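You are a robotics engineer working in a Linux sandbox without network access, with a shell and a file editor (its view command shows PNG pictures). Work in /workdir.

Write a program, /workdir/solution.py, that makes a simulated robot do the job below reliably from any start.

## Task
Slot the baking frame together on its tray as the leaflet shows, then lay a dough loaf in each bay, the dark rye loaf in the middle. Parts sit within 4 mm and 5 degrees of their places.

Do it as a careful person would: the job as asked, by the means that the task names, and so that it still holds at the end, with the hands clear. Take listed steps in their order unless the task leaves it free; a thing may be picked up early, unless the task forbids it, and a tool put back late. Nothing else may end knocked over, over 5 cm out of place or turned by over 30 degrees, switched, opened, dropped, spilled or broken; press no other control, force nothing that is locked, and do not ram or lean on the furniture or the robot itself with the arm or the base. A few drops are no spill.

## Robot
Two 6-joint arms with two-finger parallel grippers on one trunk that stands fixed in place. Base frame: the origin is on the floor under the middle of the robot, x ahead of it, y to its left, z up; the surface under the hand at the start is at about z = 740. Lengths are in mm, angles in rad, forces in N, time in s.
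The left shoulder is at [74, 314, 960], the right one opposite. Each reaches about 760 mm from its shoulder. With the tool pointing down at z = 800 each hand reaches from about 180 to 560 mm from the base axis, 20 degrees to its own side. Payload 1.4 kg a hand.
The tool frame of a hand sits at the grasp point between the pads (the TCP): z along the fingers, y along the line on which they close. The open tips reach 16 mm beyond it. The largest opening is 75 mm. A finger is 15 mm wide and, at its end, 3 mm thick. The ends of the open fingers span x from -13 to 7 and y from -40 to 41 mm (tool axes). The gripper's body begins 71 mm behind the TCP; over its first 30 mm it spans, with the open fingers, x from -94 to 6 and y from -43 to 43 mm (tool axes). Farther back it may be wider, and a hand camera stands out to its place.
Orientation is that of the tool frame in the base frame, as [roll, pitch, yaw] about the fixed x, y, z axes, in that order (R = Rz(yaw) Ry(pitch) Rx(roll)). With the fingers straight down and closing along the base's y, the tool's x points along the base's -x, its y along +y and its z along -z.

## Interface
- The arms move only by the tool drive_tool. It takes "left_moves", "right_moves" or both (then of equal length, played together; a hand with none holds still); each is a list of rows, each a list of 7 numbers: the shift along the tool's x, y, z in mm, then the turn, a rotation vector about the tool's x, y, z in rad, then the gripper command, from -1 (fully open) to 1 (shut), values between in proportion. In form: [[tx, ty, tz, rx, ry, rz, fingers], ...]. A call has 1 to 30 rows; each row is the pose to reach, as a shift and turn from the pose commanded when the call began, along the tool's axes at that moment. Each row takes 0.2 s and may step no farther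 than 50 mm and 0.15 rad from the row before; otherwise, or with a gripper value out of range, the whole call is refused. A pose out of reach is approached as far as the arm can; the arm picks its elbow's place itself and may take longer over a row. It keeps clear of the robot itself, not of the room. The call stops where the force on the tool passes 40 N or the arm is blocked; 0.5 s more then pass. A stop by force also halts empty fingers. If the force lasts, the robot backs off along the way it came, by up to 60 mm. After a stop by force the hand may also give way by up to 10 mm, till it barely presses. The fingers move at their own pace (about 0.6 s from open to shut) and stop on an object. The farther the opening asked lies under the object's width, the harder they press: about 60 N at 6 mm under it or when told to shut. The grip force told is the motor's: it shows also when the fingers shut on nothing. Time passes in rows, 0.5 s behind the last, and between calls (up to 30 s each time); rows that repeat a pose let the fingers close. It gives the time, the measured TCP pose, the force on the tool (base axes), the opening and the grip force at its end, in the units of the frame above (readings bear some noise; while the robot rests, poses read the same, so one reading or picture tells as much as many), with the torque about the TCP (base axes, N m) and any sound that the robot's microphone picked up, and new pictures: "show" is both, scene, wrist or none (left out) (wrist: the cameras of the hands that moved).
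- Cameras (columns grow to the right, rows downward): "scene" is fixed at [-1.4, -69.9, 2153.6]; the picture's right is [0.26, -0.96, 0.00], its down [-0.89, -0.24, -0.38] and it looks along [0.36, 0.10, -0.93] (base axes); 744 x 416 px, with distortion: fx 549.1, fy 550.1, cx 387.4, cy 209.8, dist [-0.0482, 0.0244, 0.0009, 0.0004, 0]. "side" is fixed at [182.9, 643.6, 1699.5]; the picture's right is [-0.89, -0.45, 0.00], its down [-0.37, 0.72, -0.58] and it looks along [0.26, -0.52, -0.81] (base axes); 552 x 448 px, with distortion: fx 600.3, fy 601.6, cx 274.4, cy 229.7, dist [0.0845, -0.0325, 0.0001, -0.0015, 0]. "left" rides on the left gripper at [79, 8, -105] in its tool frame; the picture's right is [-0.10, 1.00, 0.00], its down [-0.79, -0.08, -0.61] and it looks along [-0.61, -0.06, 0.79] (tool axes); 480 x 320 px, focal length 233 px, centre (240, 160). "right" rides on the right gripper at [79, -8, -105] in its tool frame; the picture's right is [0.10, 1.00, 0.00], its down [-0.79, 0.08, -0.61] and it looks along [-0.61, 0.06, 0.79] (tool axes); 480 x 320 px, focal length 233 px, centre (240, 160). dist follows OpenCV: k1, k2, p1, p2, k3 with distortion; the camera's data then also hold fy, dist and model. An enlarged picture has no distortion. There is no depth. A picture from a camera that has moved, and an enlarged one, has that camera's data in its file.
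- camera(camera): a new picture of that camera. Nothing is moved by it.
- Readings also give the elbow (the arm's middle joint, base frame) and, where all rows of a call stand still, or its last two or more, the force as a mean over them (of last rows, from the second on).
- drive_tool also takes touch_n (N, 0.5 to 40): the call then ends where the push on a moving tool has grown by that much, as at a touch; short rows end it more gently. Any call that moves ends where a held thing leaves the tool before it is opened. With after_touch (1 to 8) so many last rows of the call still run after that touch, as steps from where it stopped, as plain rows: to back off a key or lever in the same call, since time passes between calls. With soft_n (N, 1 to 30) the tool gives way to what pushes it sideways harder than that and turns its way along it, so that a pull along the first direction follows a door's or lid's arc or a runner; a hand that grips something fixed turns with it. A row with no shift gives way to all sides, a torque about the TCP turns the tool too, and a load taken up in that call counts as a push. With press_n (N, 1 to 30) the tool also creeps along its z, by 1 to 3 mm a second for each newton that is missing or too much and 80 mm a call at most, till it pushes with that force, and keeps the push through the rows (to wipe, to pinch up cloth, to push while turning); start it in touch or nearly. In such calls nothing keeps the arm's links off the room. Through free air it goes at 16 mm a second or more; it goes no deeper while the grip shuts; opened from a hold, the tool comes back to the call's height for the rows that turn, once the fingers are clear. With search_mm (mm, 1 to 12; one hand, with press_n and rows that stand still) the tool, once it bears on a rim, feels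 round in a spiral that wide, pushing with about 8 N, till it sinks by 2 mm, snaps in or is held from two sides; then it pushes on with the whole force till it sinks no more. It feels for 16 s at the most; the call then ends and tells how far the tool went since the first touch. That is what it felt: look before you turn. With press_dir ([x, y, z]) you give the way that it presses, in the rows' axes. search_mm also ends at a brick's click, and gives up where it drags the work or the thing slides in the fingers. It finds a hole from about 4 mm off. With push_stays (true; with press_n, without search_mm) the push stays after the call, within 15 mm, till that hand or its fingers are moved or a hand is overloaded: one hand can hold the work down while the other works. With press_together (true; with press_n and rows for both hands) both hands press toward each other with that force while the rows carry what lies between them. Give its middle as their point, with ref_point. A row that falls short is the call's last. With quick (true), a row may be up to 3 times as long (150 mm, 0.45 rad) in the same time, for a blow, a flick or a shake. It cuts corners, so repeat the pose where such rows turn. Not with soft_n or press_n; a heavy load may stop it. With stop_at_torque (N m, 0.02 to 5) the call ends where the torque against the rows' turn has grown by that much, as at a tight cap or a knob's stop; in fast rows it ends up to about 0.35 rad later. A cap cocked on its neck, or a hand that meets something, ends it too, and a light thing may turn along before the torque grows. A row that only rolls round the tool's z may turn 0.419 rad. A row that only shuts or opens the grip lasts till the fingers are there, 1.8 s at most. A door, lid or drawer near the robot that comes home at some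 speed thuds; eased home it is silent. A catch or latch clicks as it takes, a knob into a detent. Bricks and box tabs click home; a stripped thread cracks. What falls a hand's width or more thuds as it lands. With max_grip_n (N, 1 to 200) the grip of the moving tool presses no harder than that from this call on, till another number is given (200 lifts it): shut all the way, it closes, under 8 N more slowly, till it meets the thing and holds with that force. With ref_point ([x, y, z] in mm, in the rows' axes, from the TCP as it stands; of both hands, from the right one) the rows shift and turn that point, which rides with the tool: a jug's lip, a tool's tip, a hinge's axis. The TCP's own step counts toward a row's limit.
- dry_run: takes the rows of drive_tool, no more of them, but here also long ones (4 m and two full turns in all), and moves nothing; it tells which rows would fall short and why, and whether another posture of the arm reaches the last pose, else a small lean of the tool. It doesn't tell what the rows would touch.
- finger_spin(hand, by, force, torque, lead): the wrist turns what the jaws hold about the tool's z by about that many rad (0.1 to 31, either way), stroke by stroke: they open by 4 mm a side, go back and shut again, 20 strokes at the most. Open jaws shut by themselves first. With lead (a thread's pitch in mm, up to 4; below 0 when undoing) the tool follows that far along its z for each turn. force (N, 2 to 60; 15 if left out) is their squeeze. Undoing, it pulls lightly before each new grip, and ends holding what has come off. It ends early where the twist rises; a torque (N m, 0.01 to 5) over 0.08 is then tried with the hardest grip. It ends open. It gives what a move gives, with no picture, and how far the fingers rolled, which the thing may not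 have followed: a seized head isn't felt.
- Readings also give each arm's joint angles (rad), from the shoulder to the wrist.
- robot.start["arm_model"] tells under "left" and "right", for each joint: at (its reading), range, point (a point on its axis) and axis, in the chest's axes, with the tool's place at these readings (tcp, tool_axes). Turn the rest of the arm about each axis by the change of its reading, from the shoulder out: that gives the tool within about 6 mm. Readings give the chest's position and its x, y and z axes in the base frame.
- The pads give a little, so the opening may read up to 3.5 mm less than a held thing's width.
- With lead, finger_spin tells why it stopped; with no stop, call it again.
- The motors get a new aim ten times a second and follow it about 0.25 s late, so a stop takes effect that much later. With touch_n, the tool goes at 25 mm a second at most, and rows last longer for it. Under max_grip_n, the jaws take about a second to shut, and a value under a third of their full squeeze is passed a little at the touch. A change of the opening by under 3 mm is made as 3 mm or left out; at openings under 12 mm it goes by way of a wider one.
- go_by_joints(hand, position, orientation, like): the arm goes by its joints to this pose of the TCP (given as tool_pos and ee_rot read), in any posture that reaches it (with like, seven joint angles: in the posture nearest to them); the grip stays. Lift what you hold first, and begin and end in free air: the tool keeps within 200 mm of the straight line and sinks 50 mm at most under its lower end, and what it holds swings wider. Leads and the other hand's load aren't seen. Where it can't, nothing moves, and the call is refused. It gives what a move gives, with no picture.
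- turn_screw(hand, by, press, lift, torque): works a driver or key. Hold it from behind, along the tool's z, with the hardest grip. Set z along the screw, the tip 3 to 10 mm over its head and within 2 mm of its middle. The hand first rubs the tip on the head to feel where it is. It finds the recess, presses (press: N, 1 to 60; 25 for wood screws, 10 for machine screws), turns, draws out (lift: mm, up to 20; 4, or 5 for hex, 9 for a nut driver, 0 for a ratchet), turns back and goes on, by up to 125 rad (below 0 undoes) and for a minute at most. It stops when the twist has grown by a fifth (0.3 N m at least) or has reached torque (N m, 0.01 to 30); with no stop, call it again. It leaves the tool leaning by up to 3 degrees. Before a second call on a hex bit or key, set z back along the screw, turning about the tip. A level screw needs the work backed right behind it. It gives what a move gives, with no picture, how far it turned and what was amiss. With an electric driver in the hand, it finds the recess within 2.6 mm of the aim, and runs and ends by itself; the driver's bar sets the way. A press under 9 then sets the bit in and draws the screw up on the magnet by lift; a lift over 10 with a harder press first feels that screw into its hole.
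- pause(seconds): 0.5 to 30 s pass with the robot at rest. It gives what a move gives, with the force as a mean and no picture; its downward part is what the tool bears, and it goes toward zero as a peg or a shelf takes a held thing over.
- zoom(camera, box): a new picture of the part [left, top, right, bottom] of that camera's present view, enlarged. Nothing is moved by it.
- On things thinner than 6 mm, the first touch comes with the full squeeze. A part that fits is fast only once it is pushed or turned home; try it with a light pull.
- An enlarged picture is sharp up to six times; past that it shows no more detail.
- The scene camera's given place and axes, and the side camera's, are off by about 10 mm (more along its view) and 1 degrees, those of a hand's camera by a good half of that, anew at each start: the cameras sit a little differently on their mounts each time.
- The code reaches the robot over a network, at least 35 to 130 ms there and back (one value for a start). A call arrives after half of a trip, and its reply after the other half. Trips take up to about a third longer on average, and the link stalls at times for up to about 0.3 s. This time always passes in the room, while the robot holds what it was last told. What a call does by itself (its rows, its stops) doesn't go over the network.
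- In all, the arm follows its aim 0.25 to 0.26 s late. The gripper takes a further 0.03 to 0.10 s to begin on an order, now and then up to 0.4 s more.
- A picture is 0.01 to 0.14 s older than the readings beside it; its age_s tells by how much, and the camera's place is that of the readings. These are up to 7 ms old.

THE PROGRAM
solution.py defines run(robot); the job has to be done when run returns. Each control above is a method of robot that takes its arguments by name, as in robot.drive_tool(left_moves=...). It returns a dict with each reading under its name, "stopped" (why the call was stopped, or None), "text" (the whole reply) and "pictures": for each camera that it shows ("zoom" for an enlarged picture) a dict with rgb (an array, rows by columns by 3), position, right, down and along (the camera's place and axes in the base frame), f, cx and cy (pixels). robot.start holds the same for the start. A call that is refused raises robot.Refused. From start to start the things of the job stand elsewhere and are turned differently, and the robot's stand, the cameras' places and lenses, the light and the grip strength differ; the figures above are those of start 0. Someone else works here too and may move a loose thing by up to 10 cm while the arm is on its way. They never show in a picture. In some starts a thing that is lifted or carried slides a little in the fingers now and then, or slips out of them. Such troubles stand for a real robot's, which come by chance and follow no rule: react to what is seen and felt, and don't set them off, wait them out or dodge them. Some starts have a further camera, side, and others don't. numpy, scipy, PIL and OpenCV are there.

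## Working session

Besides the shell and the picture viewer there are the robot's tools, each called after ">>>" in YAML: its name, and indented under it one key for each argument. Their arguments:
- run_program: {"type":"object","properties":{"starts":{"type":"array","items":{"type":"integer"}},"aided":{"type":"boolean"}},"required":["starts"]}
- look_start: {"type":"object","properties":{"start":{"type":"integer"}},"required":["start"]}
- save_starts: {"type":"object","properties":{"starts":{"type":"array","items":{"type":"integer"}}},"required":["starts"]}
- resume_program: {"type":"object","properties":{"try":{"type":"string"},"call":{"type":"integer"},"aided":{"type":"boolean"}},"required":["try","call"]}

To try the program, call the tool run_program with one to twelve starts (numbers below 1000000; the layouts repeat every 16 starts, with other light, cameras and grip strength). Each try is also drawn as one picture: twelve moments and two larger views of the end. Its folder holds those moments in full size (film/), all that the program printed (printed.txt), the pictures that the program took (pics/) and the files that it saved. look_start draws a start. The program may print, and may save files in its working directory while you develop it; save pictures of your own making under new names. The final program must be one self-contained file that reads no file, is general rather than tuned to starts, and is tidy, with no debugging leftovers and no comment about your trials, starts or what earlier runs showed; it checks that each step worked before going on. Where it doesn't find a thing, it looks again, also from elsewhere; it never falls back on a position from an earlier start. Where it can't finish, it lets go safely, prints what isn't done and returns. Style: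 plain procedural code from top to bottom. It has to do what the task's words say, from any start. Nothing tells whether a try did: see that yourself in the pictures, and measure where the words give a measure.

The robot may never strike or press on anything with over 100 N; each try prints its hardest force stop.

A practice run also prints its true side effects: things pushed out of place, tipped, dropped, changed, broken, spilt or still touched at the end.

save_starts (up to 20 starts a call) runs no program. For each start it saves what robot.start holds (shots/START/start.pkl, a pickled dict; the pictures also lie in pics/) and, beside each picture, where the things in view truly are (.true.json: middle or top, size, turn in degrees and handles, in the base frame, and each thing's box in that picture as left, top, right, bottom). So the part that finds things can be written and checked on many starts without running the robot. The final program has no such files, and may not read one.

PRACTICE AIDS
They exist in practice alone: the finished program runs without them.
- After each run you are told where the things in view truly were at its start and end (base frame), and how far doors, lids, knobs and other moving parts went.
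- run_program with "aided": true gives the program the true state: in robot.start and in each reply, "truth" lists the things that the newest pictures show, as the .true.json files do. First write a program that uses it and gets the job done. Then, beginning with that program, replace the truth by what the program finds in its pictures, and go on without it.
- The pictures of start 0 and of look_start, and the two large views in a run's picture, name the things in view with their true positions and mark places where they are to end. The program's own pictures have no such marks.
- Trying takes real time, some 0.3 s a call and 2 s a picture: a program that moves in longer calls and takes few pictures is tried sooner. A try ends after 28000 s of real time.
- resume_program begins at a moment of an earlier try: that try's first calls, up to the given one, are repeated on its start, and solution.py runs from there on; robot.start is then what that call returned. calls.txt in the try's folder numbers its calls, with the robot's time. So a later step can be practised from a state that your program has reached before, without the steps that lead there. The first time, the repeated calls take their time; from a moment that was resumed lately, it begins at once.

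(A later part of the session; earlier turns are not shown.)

```bash
cd /workdir && cat dev/p3.py dev/p4.py
```

```text
# ---------------------------------------------------------------- arm kinematics

JOINTS = [0, 1, 3, 4, 5, 6]
SQUARE = np.array([0, 0, 1, 1, 1, 0]) * np.pi / 2
AXES = np.eye(3)[[2, 1, 1, 1, 0, 2]]
DEAD_BAND = np.array([5.0, 21.0, 15.0, 10.0, 12.0, 9.5]) * 1e-3
SAG = np.array([0.0, -4.0, 0.0, 0.0, 0.0, 0.0]) * 1e-3
STEP_SCATTER = np.array([1.0, 3.5, 4.0, 1.6, 1.6, 2.0]) * 1e-3
TOOL_DOWN = np.diag([-1.0, 1.0, -1.0])


def about(axis, point, angle):
    R = turn(axis * angle)
    return frame(point - R @ point, R)


def arm_geometry(start, hand):
    """The arm in its square posture (upper arm up, forearm ahead, tool down), from which its angles are counted."""
    model = start["arm_model"][hand]
    T, points, signs = np.eye(4), [], []
    for j, square, usual in zip(JOINTS, SQUARE, AXES):
        axis, point = unit(np.array(model["axis"][j], float)), np.array(model["point"][j], float)
        points.append(apply(T, point))
        signs.append(np.sign(usual @ T[:3, :3] @ axis))
        T = T @ about(axis, point, square - model["at"][j])
    points, signs = np.array(points), np.array(signs)
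    limits = np.sort((np.array(model["range"])[JOINTS] - SQUARE[:, None]) * signs[:, None], 1)
    chest = frame(start["chest position"], Rotation.from_matrix(np.array(start["chest axes"]).T).as_matrix())
    return dict(hand=hand, points=points, signs=signs, limits=limits, chest=chest,
                square_tool=frame(apply(T, model["tcp"]), TOOL_DOWN))


def links(arm, angles):
    """The tool's pose, and a point and the direction of each joint's axis."""
    T, points, axes = arm["chest"], [], []
    for axis, point, angle in zip(AXES, arm["points"], angles):
        points.append(apply(T, point))
        axes.append(T[:3, :3] @ axis)
        T = T @ about(axis, point, angle)
    return T @ arm["square_tool"], np.array(points), np.array(axes)


def joint_rates(T, points, axes):
    """How the tool shifts and turns, in its own axes, with a turn about each axis."""
    return np.vstack([(np.cross(axes, T[:3, 3] - points) @ T[:3, :3]).T, (axes @ T[:3, :3]).T])


def solve_angles(arm, poses):
    """Joint angles for one or many tool poses, and the room left to a joint's limit or a stretched elbow."""
    T = inverse(arm["chest"]) @ poses
    base, shoulder, elbow, wrist, swivel, roll = arm["points"]
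    centre = apply(inverse(arm["square_tool"]), (roll[0], roll[1], swivel[2]))
    W = T[..., :3, :3] @ centre + T[..., :3, 3] - base
    swing = np.arctan2(W[..., 1], W[..., 0])
    ahead = np.stack([np.cos(swing), np.sin(swing), 0 * swing], -1)
    aside = np.cross(UP, ahead)
    x, y, z = (T[..., :3, k] for k in range(3))
    pitch = np.arctan2(-np.sum(z * ahead, -1), -z[..., 2])
    sway = np.arcsin(np.clip(np.sum(z * aside, -1), -1, 1))
    spin = np.arctan2(-np.sum(x * aside, -1), np.sum(y * aside, -1))
    drop = wrist[2] - swivel[2]
    out = np.hypot(W[..., 0], W[..., 1]) + drop * np.sin(pitch) - (shoulder - base)[0]
    high = W[..., 2] + drop * np.cos(pitch) - (shoulder - base)[2]
    upper, fore = np.linalg.norm(elbow - shoulder), np.linalg.norm(wrist - elbow)
    stretch = (out ** 2 + high ** 2 - upper ** 2 - fore ** 2) / (2 * upper * fore)
    bend = np.arccos(np.clip(stretch, -1, 1))
    lift = np.arctan2(out, high) - np.arctan2(fore * np.sin(bend), upper + fore * np.cos(bend))
    fold = bend - np.arctan2(*(wrist - elbow)[[0, 2]])
    angles = np.stack([swing, lift, fold, pitch - lift - fold, sway, spin], -1)
    room = np.minimum(angles - arm["limits"][:, 0], arm["limits"][:, 1] - angles).min(-1)
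    return angles, np.minimum(room, 0.5 * (bend - 0.3) - np.maximum(stretch - 1, 0))


def read_angles(arm, reply):
    """The joint readings, refined by the finer reading of the tool's place."""
    angles = (np.array(reply[arm["hand"] + "_joint angles"])[JOINTS] - SQUARE) * arm["signs"]
    T, points, axes = links(arm, angles)
    J = np.cross(axes, T[:3, 3] - points).T
    return angles + J.T @ np.linalg.solve(J @ J.T + 150.0 ** 2 * np.eye(3), reply[arm["hand"] + "_tool_pos"] - T[:3, 3])


# ---------------------------------------------------------------- where the hand truly is

# The arm's errors: its stand (shift, turn), the tool (shift, turn), joint offsets, give under load, backlash.
ERROR_SPREAD = np.r_[[12, 12, 6], [0.012] * 3, [1] * 3, [0.004] * 3, [0.02] * 6, [0.001] * 3, [0.015] * 3, 0.0015]
TOOL_ERROR = slice(6, 12)


def error_rates(arm, angles):
    """The tool's pose as read at these angles, and how each of the arm's errors shifts and turns it."""
    T, points, axes = links(arm, angles)
    J = joint_rates(T, points, axes)
    weights = [(1, 10, points[1:3].mean(0)), (2, 10, points[2:4].mean(0)), (3, 4, points[4]), (5, 9, apply(T, (-35, 0, -110)))]
    load = [sum(w * np.cross(UP, at - points[j]) @ axes[j] for k, w, at in weights if k >= j) / 1000 for j in range(6)]
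    stand = np.hstack([np.eye(6)[:, :3] @ T[:3, :3].T, joint_rates(T, np.tile(WORK_MIDDLE, (3, 1)), np.eye(3))])
    return T, np.hstack([stand, np.eye(6), J, J * load, J @ arm["way"][:, None]])


def true_pose(arm, angles):
    T, rates = error_rates(arm, angles)
    return nudge(T, rates @ arm["error"])


def angles_for(arm, pose):
    """The joint readings at which the tool truly has this pose, and the room left to the arm's limits."""
    angles, room = solve_angles(arm, pose)
    for _ in range(3):
        angles, room = solve_angles(arm, pose @ inverse(nudge(np.eye(4), error_rates(arm, angles)[1] @ arm["error"])))
    return angles, room


def expect_tool(arm):
    """Sets the tool's node to what the readings and the errors learnt so far tell."""
    rates = error_rates(arm, arm["angles"])[1]
    arm["tool"].update(T=true_pose(arm, arm["angles"]), cov=rates @ arm["error_cov"] @ rates.T + spread(0.25, 0.06))


def learn_errors(arm, seen_cov):
    """Takes the tool's node, as the pictures corrected it, into the arm's errors."""
    rates = error_rates(arm, arm["angles"])[1]
    gain = arm["error_cov"] @ rates.T @ np.linalg.inv(arm["tool"]["cov"])
    arm["error"] = arm["error"] + gain @ step_between(true_pose(arm, arm["angles"]), arm["tool"]["T"])
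    arm["error_cov"] = arm["error_cov"] + gain @ (seen_cov - arm["tool"]["cov"]) @ gain.T


def make_arm(start, hand):
    arm = arm_geometry(start, hand)
    angles, picture = read_angles(arm, start), start["pictures"][hand]
    tool = node(links(arm, angles)[0], None)
    camera = node(inverse(tool["T"]) @ camera_pose(picture), spread((4, 4, 8), 0.35), tool, gains=colour_cast([picture]))
    arm.update(angles=angles, command=angles, anchored=False, way=np.zeros(6), band=DEAD_BAND, sag=SAG, opening=OPEN,
               width=start[hand + "_grip_width"], error=0 * ERROR_SPREAD, error_cov=np.diag(ERROR_SPREAD ** 2),
               tool=tool, camera=camera, held=None)
    return arm


def arm_blocks(arm):
    """Blocks that enclose the gripper, its camera and the arm's links."""
    blocks = list(apply(arm["tool"]["T"], np.vstack([gripper_blocks(arm["width"]), [HAND_CAMERA]])))
    _, points, axes = links(arm, arm["angles"])
    points = points + arm["error"][:3]
    rod = apply(arm["tool"]["T"], [(80, 0, -115), (-20, 0, -140)])
    for a, b, r in ((*points[0:2], 40), (*points[1:3], 45), (*points[2:4], 55), (*points[3:5], 45), (*rod, 10)):
        along = unit(b - a)
        across = unit(np.cross(along, axes[1] + 0.01))
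        blocks.append(a + box((-r, np.linalg.norm(b - a) + r), (-r, r), (-r, r)) @ [along, across, np.cross(along, across)])
    return blocks


# ---------------------------------------------------------------- arm motion

CLEAR = TABLE + TRAY_FLOOR + HEIGHT + 16


def raised(T, height):
    return frame(UP * height) @ T


def backed(tool, height):
    """The tool drawn back along its fingers till it is that much higher."""
    return tool @ frame(UP * height / min(tool[2, 2], -0.5))


def tool_pose(x, y, z, heading, tilt=0.0, lean=0.0):
    """The tool pointing down, its camera behind; tilt swings the tips ahead, lean to the left."""
    return frame((x, y, z), turn(UP * heading) @ turn((lean, 0, 0)) @ turn((0, -tilt, 0)) @ TOOL_DOWN)


def take_readings(arm, reply):
    angles = read_angles(arm, reply)
    arm["error_cov"][TOOL_ERROR, TOOL_ERROR] += spread(0.4, 0.08) * min(1, 0.1 + 3 * abs(angles - arm["angles"]).max())
    arm["way"] = np.where(abs(angles - arm["angles"]) > 0.002, np.sign(angles - arm["angles"]), arm["way"])
    arm.update(angles=angles, width=reply[arm["hand"] + "_grip_width"])
    expect_tool(arm)
    NOTE(arm, reply)  #DEV


def anchor(world, arm):
    """Commands the pose that the arm has, so that the rows which follow start from a known command."""
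    T = links(arm, arm["angles"])[0]
    try:
        reply = world["robot"].go_by_joints(hand=arm["hand"], position=T[:3, 3].tolist(),
                                            orientation=Rotation.from_matrix(T[:3, :3]).as_euler("xyz").tolist(),
                                            like=np.insert(arm["angles"] * arm["signs"] + SQUARE, 2, 0).tolist())
    except world["robot"].Refused:
        return
    arm.update(command=arm["angles"], anchored=True)
    take_readings(arm, reply)


def send(world, arm, commands, **options):
    """Drives through a list of joint commands. Tells whether the arm went through all of them."""
    rows = [arm["command"]]
    for command in commands:
        step = step_between(links(arm, rows[-1])[0], links(arm, command)[0])
        count = 1 + int(max(np.linalg.norm(step[:3]) / 40, np.linalg.norm(step[3:]) / 0.12))
        rows += list(np.linspace(rows[-1], command, count + 1)[1:])
    for first in range(1, len(rows), 30):
        origin, batch = links(arm, arm["command"])[0], rows[first:first + 30]
        moves = [[*step_between(origin, links(arm, c)[0]).tolist(), float(1 - 2 * arm["opening"] / OPEN)] for c in batch]
        reply = world["robot"].drive_tool(**{arm["hand"] + "_moves": moves}, **options)
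        arm["command"] = batch[-1]
        take_readings(arm, reply)
        if reply["stopped"] or abs(arm["command"] - arm["angles"]).max() > 0.12:
            arm.update(command=arm["angles"], anchored=False)
            return False
    return True


def follow(world, arm, path, free=True):
    """Goes through a list of joint angles, each joint commanded ahead by what its friction holds back."""
    first = last = arm["angles"]
    way, commands = np.zeros(6), []
    for angles in path:
        way = np.where(abs(angles - last) > 1e-4, np.sign(angles - last), way)
        if not commands:
            commands.append(last + arm["sag"] + 0.8 * way * arm["band"])
        commands.append(angles + arm["sag"] + way * arm["band"])
        last = angles
    commands = np.clip(commands + commands[-1:] * 2, arm["limits"][:, 0] + 0.005, arm["limits"][:, 1] - 0.005)
    done = send(world, arm, commands)
    if done and free:
        short = np.clip(last - arm["angles"], -0.01, 0.01)
        short *= np.where(abs(arm["angles"] - first) < 0.002, 0.5, 0.25)
        arm["band"] = np.clip(arm["band"] + short * way, 0.4 * DEAD_BAND, 1.8 * DEAD_BAND)
        arm["sag"] = np.clip(arm["sag"] + short * abs(way), SAG - DEAD_BAND, SAG + DEAD_BAND)
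    return done


def eased(length, pace):
    """Shares of a way of that length, row by row, with a gentle start and end."""
    t = np.linspace(0, 1, 2 + int(1.5 * length / pace))[1:]
    return t * t * (3 - 2 * t)


def slide(world, arm, pose, pace=12, free=True):
    """Moves the tool to the pose in a straight line."""
    start = true_pose(arm, arm["angles"])
    step = step_between(start, pose)
    length = max(np.linalg.norm(step[:3]), 250 * np.linalg.norm(step[3:]))
    return follow(world, arm, [angles_for(arm, nudge(start, share * step))[0] for share in eased(length, pace)], free)


def key_points(arm):
    """In the tool's axes, the corners of what it holds, or else of its fingertips."""
    if arm["held"]:
        return corners(arm["held"], arm["held"]["T"])
    return box((-20, 7), (-arm["opening"] / 2, arm["opening"] / 2), (-10, 16))


def miss(arm, pose, upward=0.3):
    """How far the key points are from where this pose has them; upward is the weight of their height."""
    points = key_points(arm)
    return np.linalg.norm((apply(pose, points) - apply(arm["tool"]["T"], points)) * (1, 1, upward), axis=1).max()


def settle(world, arm, pose, within, upward=0.3, tries=7, free=True):
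    """Nudges joints until the readings put the tool at the pose. The big joints move in jerks, so they are spared."""
    choices = np.array(list(itertools.product((0, 1), repeat=6)))[1:]
    for attempt in range(tries):
        expect_tool(arm)
        if miss(arm, pose, upward) < within * (1 + 0.12 * attempt):
            return
        T, points, axes = links(arm, arm["angles"])
        keys = key_points(arm)
        rates = (np.cross(axes, apply(T, keys)[:, None] - points) * (1, 1, upward)).swapaxes(1, 2).reshape(-1, 6)
        wanted = ((apply(pose, keys) - apply(arm["tool"]["T"], keys)) * (1, 1, upward)).ravel()
        steps = np.array([np.linalg.solve((rates * c).T @ (rates * c) + 900 * np.eye(6), (rates * c).T @ wanted) for c in choices])
        costs = np.sum((steps @ rates.T - wanted) ** 2, 1) + choices @ np.sum((rates * STEP_SCATTER) ** 2, 0)
        if not follow(world, arm, [arm["angles"] + steps[costs.argmin()]], free):
            return


def keep_clear(arm, pose):
    """The pose, moved so that the hand and its load pass over the work and in front of the robot's beam."""
    points = np.vstack([key_points(arm), gripper_blocks(arm["width"]).reshape(-1, 3), HAND_CAMERA])
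    pose = raised(pose, max(0, CLEAR - apply(pose, points)[:, 2].min()))
    x, y, z = apply(inverse(arm["chest"]) @ frame(-arm["error"][:3]) @ pose, points).T
    front, end, top = BEAM.max(0)
    push = (front + 18 - x) * ramp(abs(y), end + 45, end + 15) * ramp(z, top + 45, top + 15)
    return frame((max(0, push.max()), 0, 0)) @ pose


def travel(world, arm, pose, opening=None):
    """Rises clear of the work and goes across to the pose, or to above it, with the fingers taking a new opening."""
    start, pose = keep_clear(arm, true_pose(arm, arm["angles"])), keep_clear(arm, pose)
    if miss(arm, start, 1) > 6:
        slide(world, arm, start, free=False)
    arm["opening"] = opening or arm["opening"]
    for _ in range(3):
        if not arm["anchored"]:
            anchor(world, arm)
        first, last = arm["angles"], angles_for(arm, pose)[0]
        start = true_pose(arm, first)
        path = []
        for share in eased(max(np.linalg.norm(pose[:3, 3] - start[:3, 3]), 250 * abs(last - first).max()), 32):
            plain = first + share * (last - first)
            T = true_pose(arm, plain)
            T[:3, 3] = start[:3, 3] + share * (pose[:3, 3] - start[:3, 3])
            angles, room = angles_for(arm, keep_clear(arm, T))
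            path.append(angles if room > 0 else angles_for(arm, keep_clear(arm, true_pose(arm, plain)))[0])
        if follow(world, arm, path):
            return True
        if arm["held"]:
            break
    return False


def set_fingers(world, arm, *openings, **options):
    """Takes the fingers through these openings with the arm at rest."""
    moves = []
    for before, opening in zip((arm["width"],) + openings, openings):
        moves += [[0.0] * 6 + [float(1 - 2 * opening / OPEN)]] * min(7, 3 + int(abs(opening - before) / 8))
    arm["opening"] = openings[-1]
    reply = world["robot"].drive_tool(**{arm["hand"] + "_moves": moves}, **options)
    take_readings(arm, reply)
    if reply["stopped"]:
        arm.update(command=arm["angles"], anchored=False)


def park(world, arm):
    """Takes the arm aside, out of the other arm's way and of the fixed cameras' view."""
    side = SIDE[arm["hand"]]
    pose = tool_pose(170, side * 540, TABLE + 230, side * 40 * DEG)
    if miss(arm, pose) > 40:
        travel(world, arm, pose)
```

```bash
cd /workdir && cat dev/p5.py
```

```text
# ---------------------------------------------------------------- finding things

CELL = 2.5
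GRID = np.stack(np.meshgrid(np.arange(60, 860, CELL), np.arange(-680, 680, CELL), indexing="ij"), -1)
UNSEEN = 0.4


def is_loaf(thing):
    return thing["kind"] in LOAVES


def corners(thing, T=None):
    a, b, h = thing["shape"]["size"]
    return apply(placed(thing) if T is None else T, box((-a / 2, a / 2), (-b / 2, b / 2), (0, h)))


def middle(thing):
    return corners(thing).mean(0)


def distance_to(thing, points):
    """Distance of points from the thing's box; below zero inside it."""
    half = thing["shape"]["size"] / 2
    beyond = abs(apply(inverse(placed(thing)), points) - UP * half[2]) - half
    return np.linalg.norm(np.maximum(beyond, 0), axis=-1) + np.minimum(beyond.max(-1), 0)


def resting_cov(thing, shift, angle, lift=0.1, tilt=0.1):
    """How unsure the pose of a resting thing is: along the table and about the upright, and out of that."""
    R = np.kron(np.eye(2), placed(thing)[:3, :3])
    return R.T @ spread((shift, shift, lift), (tilt, tilt, angle)) @ R


def evidence_for(view, colour, known):
    """From 0 to 1, how much each pixel looks like that colour; UNSEEN behind the robot and the known things."""
    image = cv2.GaussianBlur(view["image"], (0, 0), 0.8)
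    warm, yellow, light = warmth(image), yellowness(image), brightness(image)
    light = light - np.percentile(light, 75)
    evidence = {"wood": ramp(warm, 0.25, 0.42) * ramp(yellow, 0.01, 0.05),
                "white": ramp(yellow, 0.03, 0.07) * ramp(warm, 0.48, 0.38),
                "rye": ramp(warm, 0.22, 0.38) * ramp(yellow, 0.03, -0.02) * ramp(light, -0.1, -0.45),
                "dark": ramp(light, -0.3, -0.7) * ramp(warm, 0.25, 0.1),
                "table": ramp(light, -0.7, -0.5) * ramp(warm, 0.22, 0.14)}[colour].astype(np.float32)
    for block in view["screens"] + [corners(t) for t in known if t["kind"] != "tray"]:
        pixels, depth = project(view, block)
        if depth.min() > 10:
            cv2.fillConvexPoly(evidence, cv2.convexHull(np.round(pixels).astype(np.int32)), UNSEEN)
    return evidence


def from_above(view, image, z):
    """The picture as a map of the level z."""
    pixels, depth = project(view, np.dstack([GRID, np.full(GRID.shape[:2], z)]))
    pixels[depth < 25] = -9
    return cv2.remap(image, pixels.astype(np.float32), None, cv2.INTER_LINEAR, borderValue=UNSEEN)


def grain(view, z):
    """The direction of the edges in a map of the level z, as cosine and sine of twice their normal's angle."""
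    red = np.log(cv2.GaussianBlur(view["image"], (0, 0), 0.8)[..., 0] + 12)
    gx, gy = np.gradient(from_above(view, red, z))
    power = gx ** 2 + gy ** 2 + 0.025 ** 2
    return (gx ** 2 - gy ** 2) / power, 2 * gx * gy / power


def guesses(view, kind, roll, known, count=5):
    """Scored poses at which the footprint of such a thing, rolled about its length, fits the picture."""
    shape = SHAPES[kind]
    rolled = frame(R=turn((roll, 0, 0))) @ frame(-UP * shape["size"][2] / 2)
    a, b, h = abs(rolled[:3, :3] @ shape["size"]) / 2
    loaf = kind in LOAVES
    centre = TABLE + h + (PLANK_HEIGHT / 2 if loaf else 0)
    evidence = evidence_for(view, shape["colour"], known)
    footprint = np.min([from_above(view, evidence, centre + s * h * (0.4 if loaf else 0.9)) for s in (-1, 1)], 0)
    edges = grain(view, centre) if loaf else ()
    steps = np.arange(-int((a + b + 14) / CELL), int((a + b + 14) / CELL) + 1) * CELL
    x, y = np.meshgrid(steps, steps, indexing="ij")
    yaws = np.arange(0, np.pi, 0.2 if loaf else 4 / a)
    scores = []
    for yaw in yaws:
        u, v = abs(x * np.cos(yaw) + y * np.sin(yaw)), abs(y * np.cos(yaw) - x * np.sin(yaw))
        beyond = np.hypot(np.maximum(u - a + b, 0), v) - b if loaf else np.maximum(u - a, v - b)
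        inside, ring = beyond < 0, (beyond > 2) & (beyond < 12)
        sides, ends = ring & (u < 0.9 * a), ring & (v < b)
        score = cv2.filter2D(footprint, -1, inside / inside.sum() - 0.35 * sides / sides.sum() - 0.25 * ends / ends.sum())
        if loaf:
            rim, normal = abs(beyond) < 2.5, np.arctan2(*np.gradient(beyond)[::-1])
            score *= 0.6 + sum(cv2.filter2D(e, -1, f(2 * normal) * rim / rim.sum()) for e, f in zip(edges, (np.cos, np.sin)))
        scores.append(score)
    best, which = np.max(scores, 0), np.argmax(scores, 0)
    peaks = np.argwhere((best >= cv2.dilate(best, np.ones((9, 9)))) & (best > 0.33))
    peaks = sorted(map(tuple, peaks), key=lambda p: -best[p])[:count]
    return [node(upright(*GRID[p], centre, yaws[which[p]]) @ rolled, None, kind=kind, shape=shape, score=best[p], view=view)
            for p in peaks]


def overlaps(thing, others):
    length = thing["shape"]["size"][0]
    spine = middle(thing) + np.outer(np.linspace(-0.45, 0.45, 20) * length, placed(thing)[:3, 0])
    return any(np.mean(distance_to(other, spine) < 2) > 0.35 for other in others if "tray" not in (other["kind"], thing["kind"]))


def detect(views, kinds, known, rolls=(0,)):
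    """The clearest thing of one of those kinds that the views show apart from the known things, or None."""
    best, record = None, 1.15
    ranked = [g for view in views for kind in kinds for roll in rolls for g in guesses(view, kind, roll, known)]
    for thing in sorted(ranked, key=lambda g: -g["score"])[:12]:
        if thing["score"] + 0.88 < record or overlaps(thing, known):
            continue
        loose = (5, 9) if is_loaf(thing) else (6, 5) if abs(thing["T"][2, 2]) < 0.5 else (0.1, 0.1)
        thing["cov"] = resting_cov(thing, 3, 5 if is_loaf(thing) else 2, *loose)
        fit([thing.pop("view")], [thing], [thing], known, coarse=[thing])
        CAND.append(thing)  #DEV
        if thing["matched"] > max(0.45, record - thing["score"]) and not overlaps(thing, known):
            best, record = thing, thing["matched"] + thing["score"]
    return best


# ---------------------------------------------------------------- looking

PARTS = {"tray": 1, "long": 2, "cross": 4, "rye": 1, "white": 2}
QUARTERS = (box((170, 740), (-330, 560), (TABLE, TABLE + HEIGHT)), box((110, 790), (-620, -60), (TABLE, TABLE + HEIGHT)))


def screens(world, own=None):
    """The robot's blocks; of the arm whose camera looks, only its fingers and palm."""
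    blocks = [apply(world["arms"][0]["chest"], BEAM) + world["arms"][0]["error"][:3]]
    for arm in world["arms"]:
        blocks += arm_blocks(arm)[:9 if arm is own else None]
    return blocks


def hand_view(world, arm):
    expect_tool(arm)
    picture = world["robot"].camera(camera=arm["hand"])["pictures"][arm["hand"]]
    return make_view(picture, arm["camera"], screens(world, arm))


def fixed_views(world, points, cameras=None):
    """An enlarged picture of the room round these points from each fixed camera."""
    views = []
    for camera in cameras or world["cameras"]:
        size = np.array(camera["whole"]["image"].shape[1::-1])
        pixels = project(camera["whole"], points)[0]
        low, high = np.clip(pixels.min(0), 0, size), np.clip(pixels.max(0), 0, size)
        if (high - low).min() > 20:
            reply = world["robot"].zoom(camera=camera["name"], box=[int(v) for v in (*low, *high)])
            views.append(make_view(reply["pictures"]["zoom"], camera, screens(world)))
    return views


def surroundings(things, margin=30):
    return (np.vstack([corners(t) for t in things])[:, None] + box((-margin, margin), (-margin, margin), (0,))).reshape(-1, 3)


def others_than(world, *things):
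    return [t for t in world["things"] if not any(t is thing for thing in things)]


def of_kind(world, *kinds):
    return [t for t in world["things"] if t["kind"] in kinds]


def leeway(thing, scale):
    """The covariance of a thing that may have moved by about that many mm, as the fingers or its support let it."""
    if thing["parent"]:
        return spread((1.5 * scale, 0.2, scale), (0.15, scale, 0.5 * scale if is_loaf(thing) else 0.15))
    if thing["kind"] == "tray":
        return resting_cov(thing, 0.7 * scale, 0.2 * scale, 0.02, 0.01)
    if thing.get("level"):
        return resting_cov(thing, scale, (2 if is_loaf(thing) else 0.5) * scale, 0.02, 0.02)
    if is_loaf(thing):
        return spread(1.3 * scale, (4 * scale, 2 * scale, 2 * scale))
    return resting_cov(thing, scale, 0.5 * scale, 0.6 * scale, 0.6 * scale)


def set_level(world, thing):
    """Puts a board that was seen all but flat on the table or the tray exactly on it, and a loaf on the tray too."""
    on_tray = any(distance_to(tray, (*middle(thing)[:2], TABLE + 1)) < 0 for tray in of_kind(world, "tray"))
    floor, T = TABLE + TRAY_FLOOR * on_tray, thing["T"]
    if is_loaf(thing):
        near = on_tray and abs(middle(thing)[2] - LOAF_SIZE[2] / 2 - floor) < 9
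    else:
        near = thing["kind"] != "tray" and abs(corners(thing)[::2, 2] - floor).max() < 5
    thing["level"] = near and not thing["parent"]
    if thing["level"]:
        thing["T"] = upright(*apply(T, 0.6 * thing["shape"]["size"][2] * UP)[:2], floor, yaw_of(T))


def follow_thing(world, views, thing, scale):
    """Finds a thing again that may have moved by a few times that many mm."""
    thing["cov"] = leeway(thing, scale)
    fit(views, [thing], [thing], others_than(world, thing), coarse=[thing])
    set_level(world, thing)


def look(world, arm, around=(), moved=()):
    """Corrects the hand's pose and the things' by new pictures.

    The fixed cameras join in where things to look around are given. Things that may have moved are sought widely.
    """
    views = (fixed_views(world, surroundings(around)) if around else []) + ([hand_view(world, arm)] if arm else [])
    tools = [arm["tool"]] if arm else []
    before = [t["T"] for t in world["things"]]
    for thing in moved:
        follow_thing(world, views, thing, 3)
    for thing in world["things"]:
        thing["cov"] = leeway(thing, 0.6)
    unsure = [t for t in tools if np.trace(t["cov"][:3, :3]) > 8]
    cov = fit(views, world["things"], tools + world["things"], coarse=unsure)
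    for thing, T in zip(world["things"], before):
        if thing["matched"] < 0.35:
            thing["T"] = T
    LOOKED(world, arm, views, moved)  #DEV
    if arm and views[-1]["found"] > 0.5 * views[-1]["shown"]:
        learn_errors(arm, cov[:6, :6])
    return views


def is_seen(thing, share=0.55):
    return thing["matched"] > share and thing["found"] > 0.7 * share * thing["shown"]


def lacking(world, kinds):
    return [kind for kind in kinds if len(of_kind(world, kind)) < PARTS[kind]]


def add_things(world, views, kinds):
    """Adds what the views show of the things of those kinds that are not known yet."""
    for group in (("tray",), ("long", "cross"), ("white",), ("rye",)):
        while wanted := lacking(world, [kind for kind in group if kind in kinds]):
            thing = detect(views, wanted, world["things"])
            if thing is None:
                break
            world["things"].append(thing)
            set_level(world, thing)


def calibrate_fixed(world):
    """Finds the things in the fixed cameras' pictures, and puts those cameras right by them."""
    views, cameras = [], []
    for camera in world["cameras"]:
        own = fixed_views(world, QUARTERS[0], [camera]) + fixed_views(world, QUARTERS[1], [camera])
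        solid = of_kind(world, "tray", "long", "cross")
        if solid:
            camera["cov"] = spread((12, 12, 20), 1.0)
            fit(own, solid, [camera], coarse=[camera])
            if sum(v["found"] for v in own) < 0.35 * sum(v["shown"] for v in own) + 100:
                continue
        add_things(world, own, ("tray", "long", "cross"))
        views, cameras = views + own, cameras + [camera]
        for thing in world["things"]:
            thing["cov"] = resting_cov(thing, 15, 3, 0.02, 0.02)
        fit(views, world["things"], cameras + world["things"])
    world["cameras"] = cameras
    add_things(world, views, LOAVES)
    LOOKED(world, None, views, world["things"])  #DEV


def calibrate_mount(arm, pictures):
    """Puts the hand's camera right by the open fingers in its pictures. Tells whether both were clear."""
    fingers = [node(frame((0, side * OPEN / 2, 0)), None, arm["tool"], shape=finger_shape(side, SIDE[arm["hand"]]))
               for side in (-1, 1)]
    fit([make_view(p, arm["camera"]) for p in pictures], fingers, [arm["camera"]], coarse=[arm["camera"]])
    return min(f["matched"] for f in fingers) > 0.7


def lookout(arm, point, heading, tilt):
    """The reachable pose nearest to one from which the hand's camera sees the point clear of the fingers."""
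    shoulder = apply(arm["chest"], arm["points"][0])
    heading += np.arctan2(*(point - shoulder)[[1, 0]])
    place = point - (30 + 200 * np.tan(tilt)) * np.array([np.cos(heading), np.sin(heading), 0])
    out = unit((place - shoulder) * (1, 1, 0))
    for shift in sorted(range(-400, 250, 20), key=abs):
        pose = tool_pose(*(place + shift * out)[:2], TABLE + 170, heading, tilt)
        if solve_angles(arm, pose)[1] > 0.1:
            break
    return pose


def make_way(world, arm):
    for other in world["arms"]:
        if other is not arm:
            park(world, other)


def calibrate_arm(world, arm):
    """Learns the errors of the hand's camera and of the arm by looking at the work in several postures."""
    make_way(world, arm)
    side, pictures = SIDE[arm["hand"]], [world["robot"].start["pictures"][arm["hand"]]]
    tray = middle(of_kind(world, "tray")[0]) if of_kind(world, "tray") else WORK_MIDDLE
    mounted = False
    for shift, heading, tilt in (((40, 120), 0, 12), ((90, 60), -50, 10), ((40, 180), 35, 0), ((0, -20), 0, 25)):
        travel(world, arm, lookout(arm, tray + (shift[0], side * shift[1], 0), side * heading * DEG, tilt * DEG))
        if not mounted:
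            pictures.append(world["robot"].camera(camera=arm["hand"])["pictures"][arm["hand"]])
            arm["camera"]["gains"] = colour_cast(pictures)
            mounted = calibrate_mount(arm, pictures)
        look(world, arm)


def refresh(world, views, kinds):
    """Follows the things that these views don't show where they were, and adds those of the kinds that are lacking."""
    for thing in world["things"]:
        thing["cov"] = leeway(thing, 0.6)
    if world["things"]:
        fit(views, world["things"], world["things"])
    for thing in [t for t in world["things"] if not t["parent"] and t["shown"] > 30 and not is_seen(t)]:
        follow_thing(world, views, thing, 4)
        if not is_seen(thing):
            SAY("lost %s %.2f %d/%d" % (thing["kind"], thing["matched"], thing["found"], thing["shown"]))  #DEV
            world["things"] = others_than(world, thing)
    add_things(world, views, kinds)


def overview(world):
    return fixed_views(world, QUARTERS[0]) + fixed_views(world, QUARTERS[1])


def search(world, kinds):
    """Looks over the table with the arms aside, and then with the hands' cameras while one of the kinds is lacking."""
    make_way(world, None)
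    refresh(world, overview(world), PARTS)
    for arm in world["arms"][::-1 if kinds[-1] in LOAVES else 1]:
        for x, y in ((230, 440), (260, 180), (430, 380), (430, 60), (620, 330), (620, 60), (400, 600)):
            if not lacking(world, kinds):
                return
            make_way(world, arm)
            travel(world, arm, lookout(arm, np.array([x, SIDE[arm["hand"]] * y, TABLE]), 0, 0.3 * ramp(x, 300, 620)))
            add_things(world, look(world, arm) + fixed_views(world, QUARTERS[kinds[-1] in LOAVES]), kinds)
```

```bash
cd /workdir && cat dev/p6.py
```

```text
# ---------------------------------------------------------------- choosing a grip

BOARD_BITE = 15.0
LOAF_GRIP_HEIGHT = 28.0
FINGER_WAIST = (6, 0, -17)  # up to here the fingers, open round a loaf, fit into a bay
HALF_TURN = upright(0, 0, 0, np.pi)


def gripper_points(width):
    """Points on the edges of the fingers, the palm and the camera, in the tool's axes."""
    blocks = np.vstack([gripper_blocks(width)[:9], [HAND_CAMERA]])
    return np.vstack([blocks[:, :4] * (1 - t) + blocks[:, 4:] * t for t in (0, 0.5, 1)]).reshape(-1, 3)


def grips_for(kind):
    """The ways to take such a thing: the tool in its axes before and after the fingers shut, and their cost.

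    Shutting fingers swing a board from a lean into their own plane, and a loaf from a skew.
    """
    loaf = kind in LOAVES
    offsets = {"long": (0, 20, -20, 70), "cross": (20, 5, -15, -35, 40)}.get(kind, (4, 16, -10))
    grips = []
    for offset, tilt, lean, skew in itertools.product(offsets, np.array([0, 8, 16, 24, 32, 42, -8, -16]) * DEG,
                                                      np.arange(-36, 37, 6) * DEG, np.array([0, 20, -20][:3 if loaf else 1]) * DEG):
        if loaf:
            opening = OPEN if skew or not lean else 61.0
            height = LOAF_GRIP_HEIGHT - 16 * (1 - np.cos(tilt) * np.cos(lean)) + max(0, opening / 2 * abs(np.sin(lean)) - 8)
            spot = (-offset - 12 * np.sin(tilt), -(height - LOAF_SIZE[2] / 2) * np.tan(lean), height)
            held = tool_pose(*spot, 0, tilt, lean)
            take = upright(0, 0, 0, skew) @ held
        else:
            opening = THICK / np.cos(lean) + 31 * abs(np.tan(lean)) + 14
            held = tool_pose(-offset, 0, HEIGHT - BOARD_BITE, 0, tilt)
            take = tool_pose(-offset, 0, (HEIGHT - BOARD_BITE) * np.cos(lean) + 7 * abs(np.sin(lean)), 0, tilt, lean)
        cost = ((offset - offsets[0]) / (12 if loaf else 35)) ** 2 + (tilt / 0.35) ** 2 + abs(lean) / 0.07 + abs(skew) / 0.15
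        grips += [dict(take=end @ take, held=end @ held, opening=opening, cost=cost, points=gripper_points(opening))
                  for end in (np.eye(4), HALF_TURN)]
    return {key: np.array([g[key] for g in grips]) for key in grips[0]}


GRIPS = {kind: grips_for(kind) for kind in ("long", "cross", "white")}
GRIPS["rye"] = GRIPS["white"]


def stance(thing):
    """The pose in which a thing is taken. How far a loaf has rolled shows too little to go by it."""
    T = thing["T"]
    if not is_loaf(thing):
        return T
    return frame(middle(thing), turn(UP * yaw_of(T)) @ turn((0, -np.arcsin(T[2, 0]), 0))) @ frame(-UP * LOAF_SIZE[2] / 2)


def pose_costs(arm, poses, points, obstacles):
    """What speaks against each of these tool poses: little room for the joints, and things in the way."""
    true = frame(-arm["error"][:3]) @ poses
    room = np.minimum(solve_angles(arm, true)[1], solve_angles(arm, raised(true, 78))[1] + 0.02)
    costs = np.where(room > 0.07, 4 * ramp(room, 0.25, 0.07) ** 2, np.inf)
    which = np.flatnonzero(room > 0.07)
    cloud = np.broadcast_to(points, (len(poses),) + points.shape[-2:])[which] @ poses[which, :3, :3].swapaxes(1, 2)
    cloud += poses[which, None, :3, 3]
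    beam = apply(inverse(arm["chest"]), cloud - arm["error"][:3])
    gaps = [cloud[..., 2] - TABLE, np.maximum(beam[..., 0] - BEAM[:, 0].max(), abs(beam[..., 1]) - BEAM[:, 1].max())
            - 8 + np.maximum(0, BEAM[:, 2].min() - 60 - beam[..., 2])]
    gaps += [distance_to(t, cloud) for t in obstacles if distance_to(t, poses[0, :3, 3]) < 190]
    gap = np.min(gaps, (0, 2), initial=99)
    costs[which] += np.where(gap > -3, 3 * (np.maximum(0, 7 - gap) / 5) ** 2, np.inf)
    return costs


def plan_move(world, thing, start, goal, snug=False):
    """The cheapest way for one hand to take the thing at start and put it at goal; its cost is infinite without one.

    A snug goal leaves the fingers just their own room, so the tool may not lean there.
    """
    grips = GRIPS[thing["kind"]]
    obstacles = [t for t in others_than(world, thing) if t["kind"] != "tray"]
    release = gripper_points(20 if snug else thing["shape"]["size"][1] + 16)
    best = dict(cost=np.inf)
    for arm in world["arms"]:
        taking = grips["cost"] + pose_costs(arm, start @ grips["take"], grips["points"], obstacles)
        if snug:
            taking[abs(grips["take"][:, 2, 1]) > 0.01] = np.inf
        which = np.flatnonzero(taking < np.inf)
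        for end in (np.eye(4), HALF_TURN)[:2 * len(which)]:
            swing = np.linalg.norm(step_between(start, goal @ end)[3:]) * thing["shape"]["size"][0] / 250
            costs = taking[which] + pose_costs(arm, goal @ end @ grips["held"][which], release, obstacles) + swing ** 2
            if costs.min() < best["cost"]:
                best = {key: values[which[costs.argmin()]] for key, values in grips.items()}
                best.update(arm=arm, thing=thing, end=end, cost=costs.min())
    return best


def free_spots(world, thing):
    """Poses at which the thing can be set down on bare table, within the ground on which the things first stood."""
    views = overview(world)
    bare = np.max([from_above(v, evidence_for(v, "table", []), TABLE) for v in views], 0) > 0.6
    ground = np.zeros(bare.shape, np.uint8)
    cv2.fillConvexPoly(ground, cv2.convexHull(((world["ground"] - GRID[0, 0]) / CELL)[:, ::-1].astype(np.int32)), 1)
    room = CELL * cv2.distanceTransform(cv2.medianBlur(ground * bare, 5), cv2.DIST_L2, 5)
    length, width, _ = thing["shape"]["size"]
    spine = box(np.linspace(width - length, length - width, 9) / 2, (0,), (0,))
    spots = []
    for x, y in GRID[::10, ::10][room[::10, ::10] > width / 2 + 12]:
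        for yaw in np.arange(8) * np.pi / 8:
            cells = np.clip((apply(upright(x, y, 0, yaw), spine)[:, :2] - GRID[0, 0]) / CELL, 0, np.array(room.shape) - 1)
            if room[tuple(cells.astype(int).T)].min() > width / 2 + 12:
                spots.append(upright(x, y, TABLE, yaw))
    return [spots[k] for k in np.random.default_rng(0).permutation(len(spots))[:300]]


def plan_detour(world, things, goal):
    """A move to a spot on the table from which one of the things can be taken to the goal with a new grip."""
    snug = is_loaf(things[0])
    spots = free_spots(world, things[0])
    onward = [min(plan_move(world, things[0], spot, goal, snug)["cost"], 30 + np.linalg.norm((spot - goal)[:2, 3]) / 10) for spot in spots]
    best = dict(cost=np.inf)
    for k in np.argsort(onward):
        for thing in things:
            if onward[k] < best["cost"] - 4:
                plan = plan_move(world, thing, stance(thing), spots[k])
                if plan["cost"] + onward[k] < best["cost"]:
                    best = dict(plan, cost=plan["cost"] + onward[k], spot=spots[k])
    return best
```

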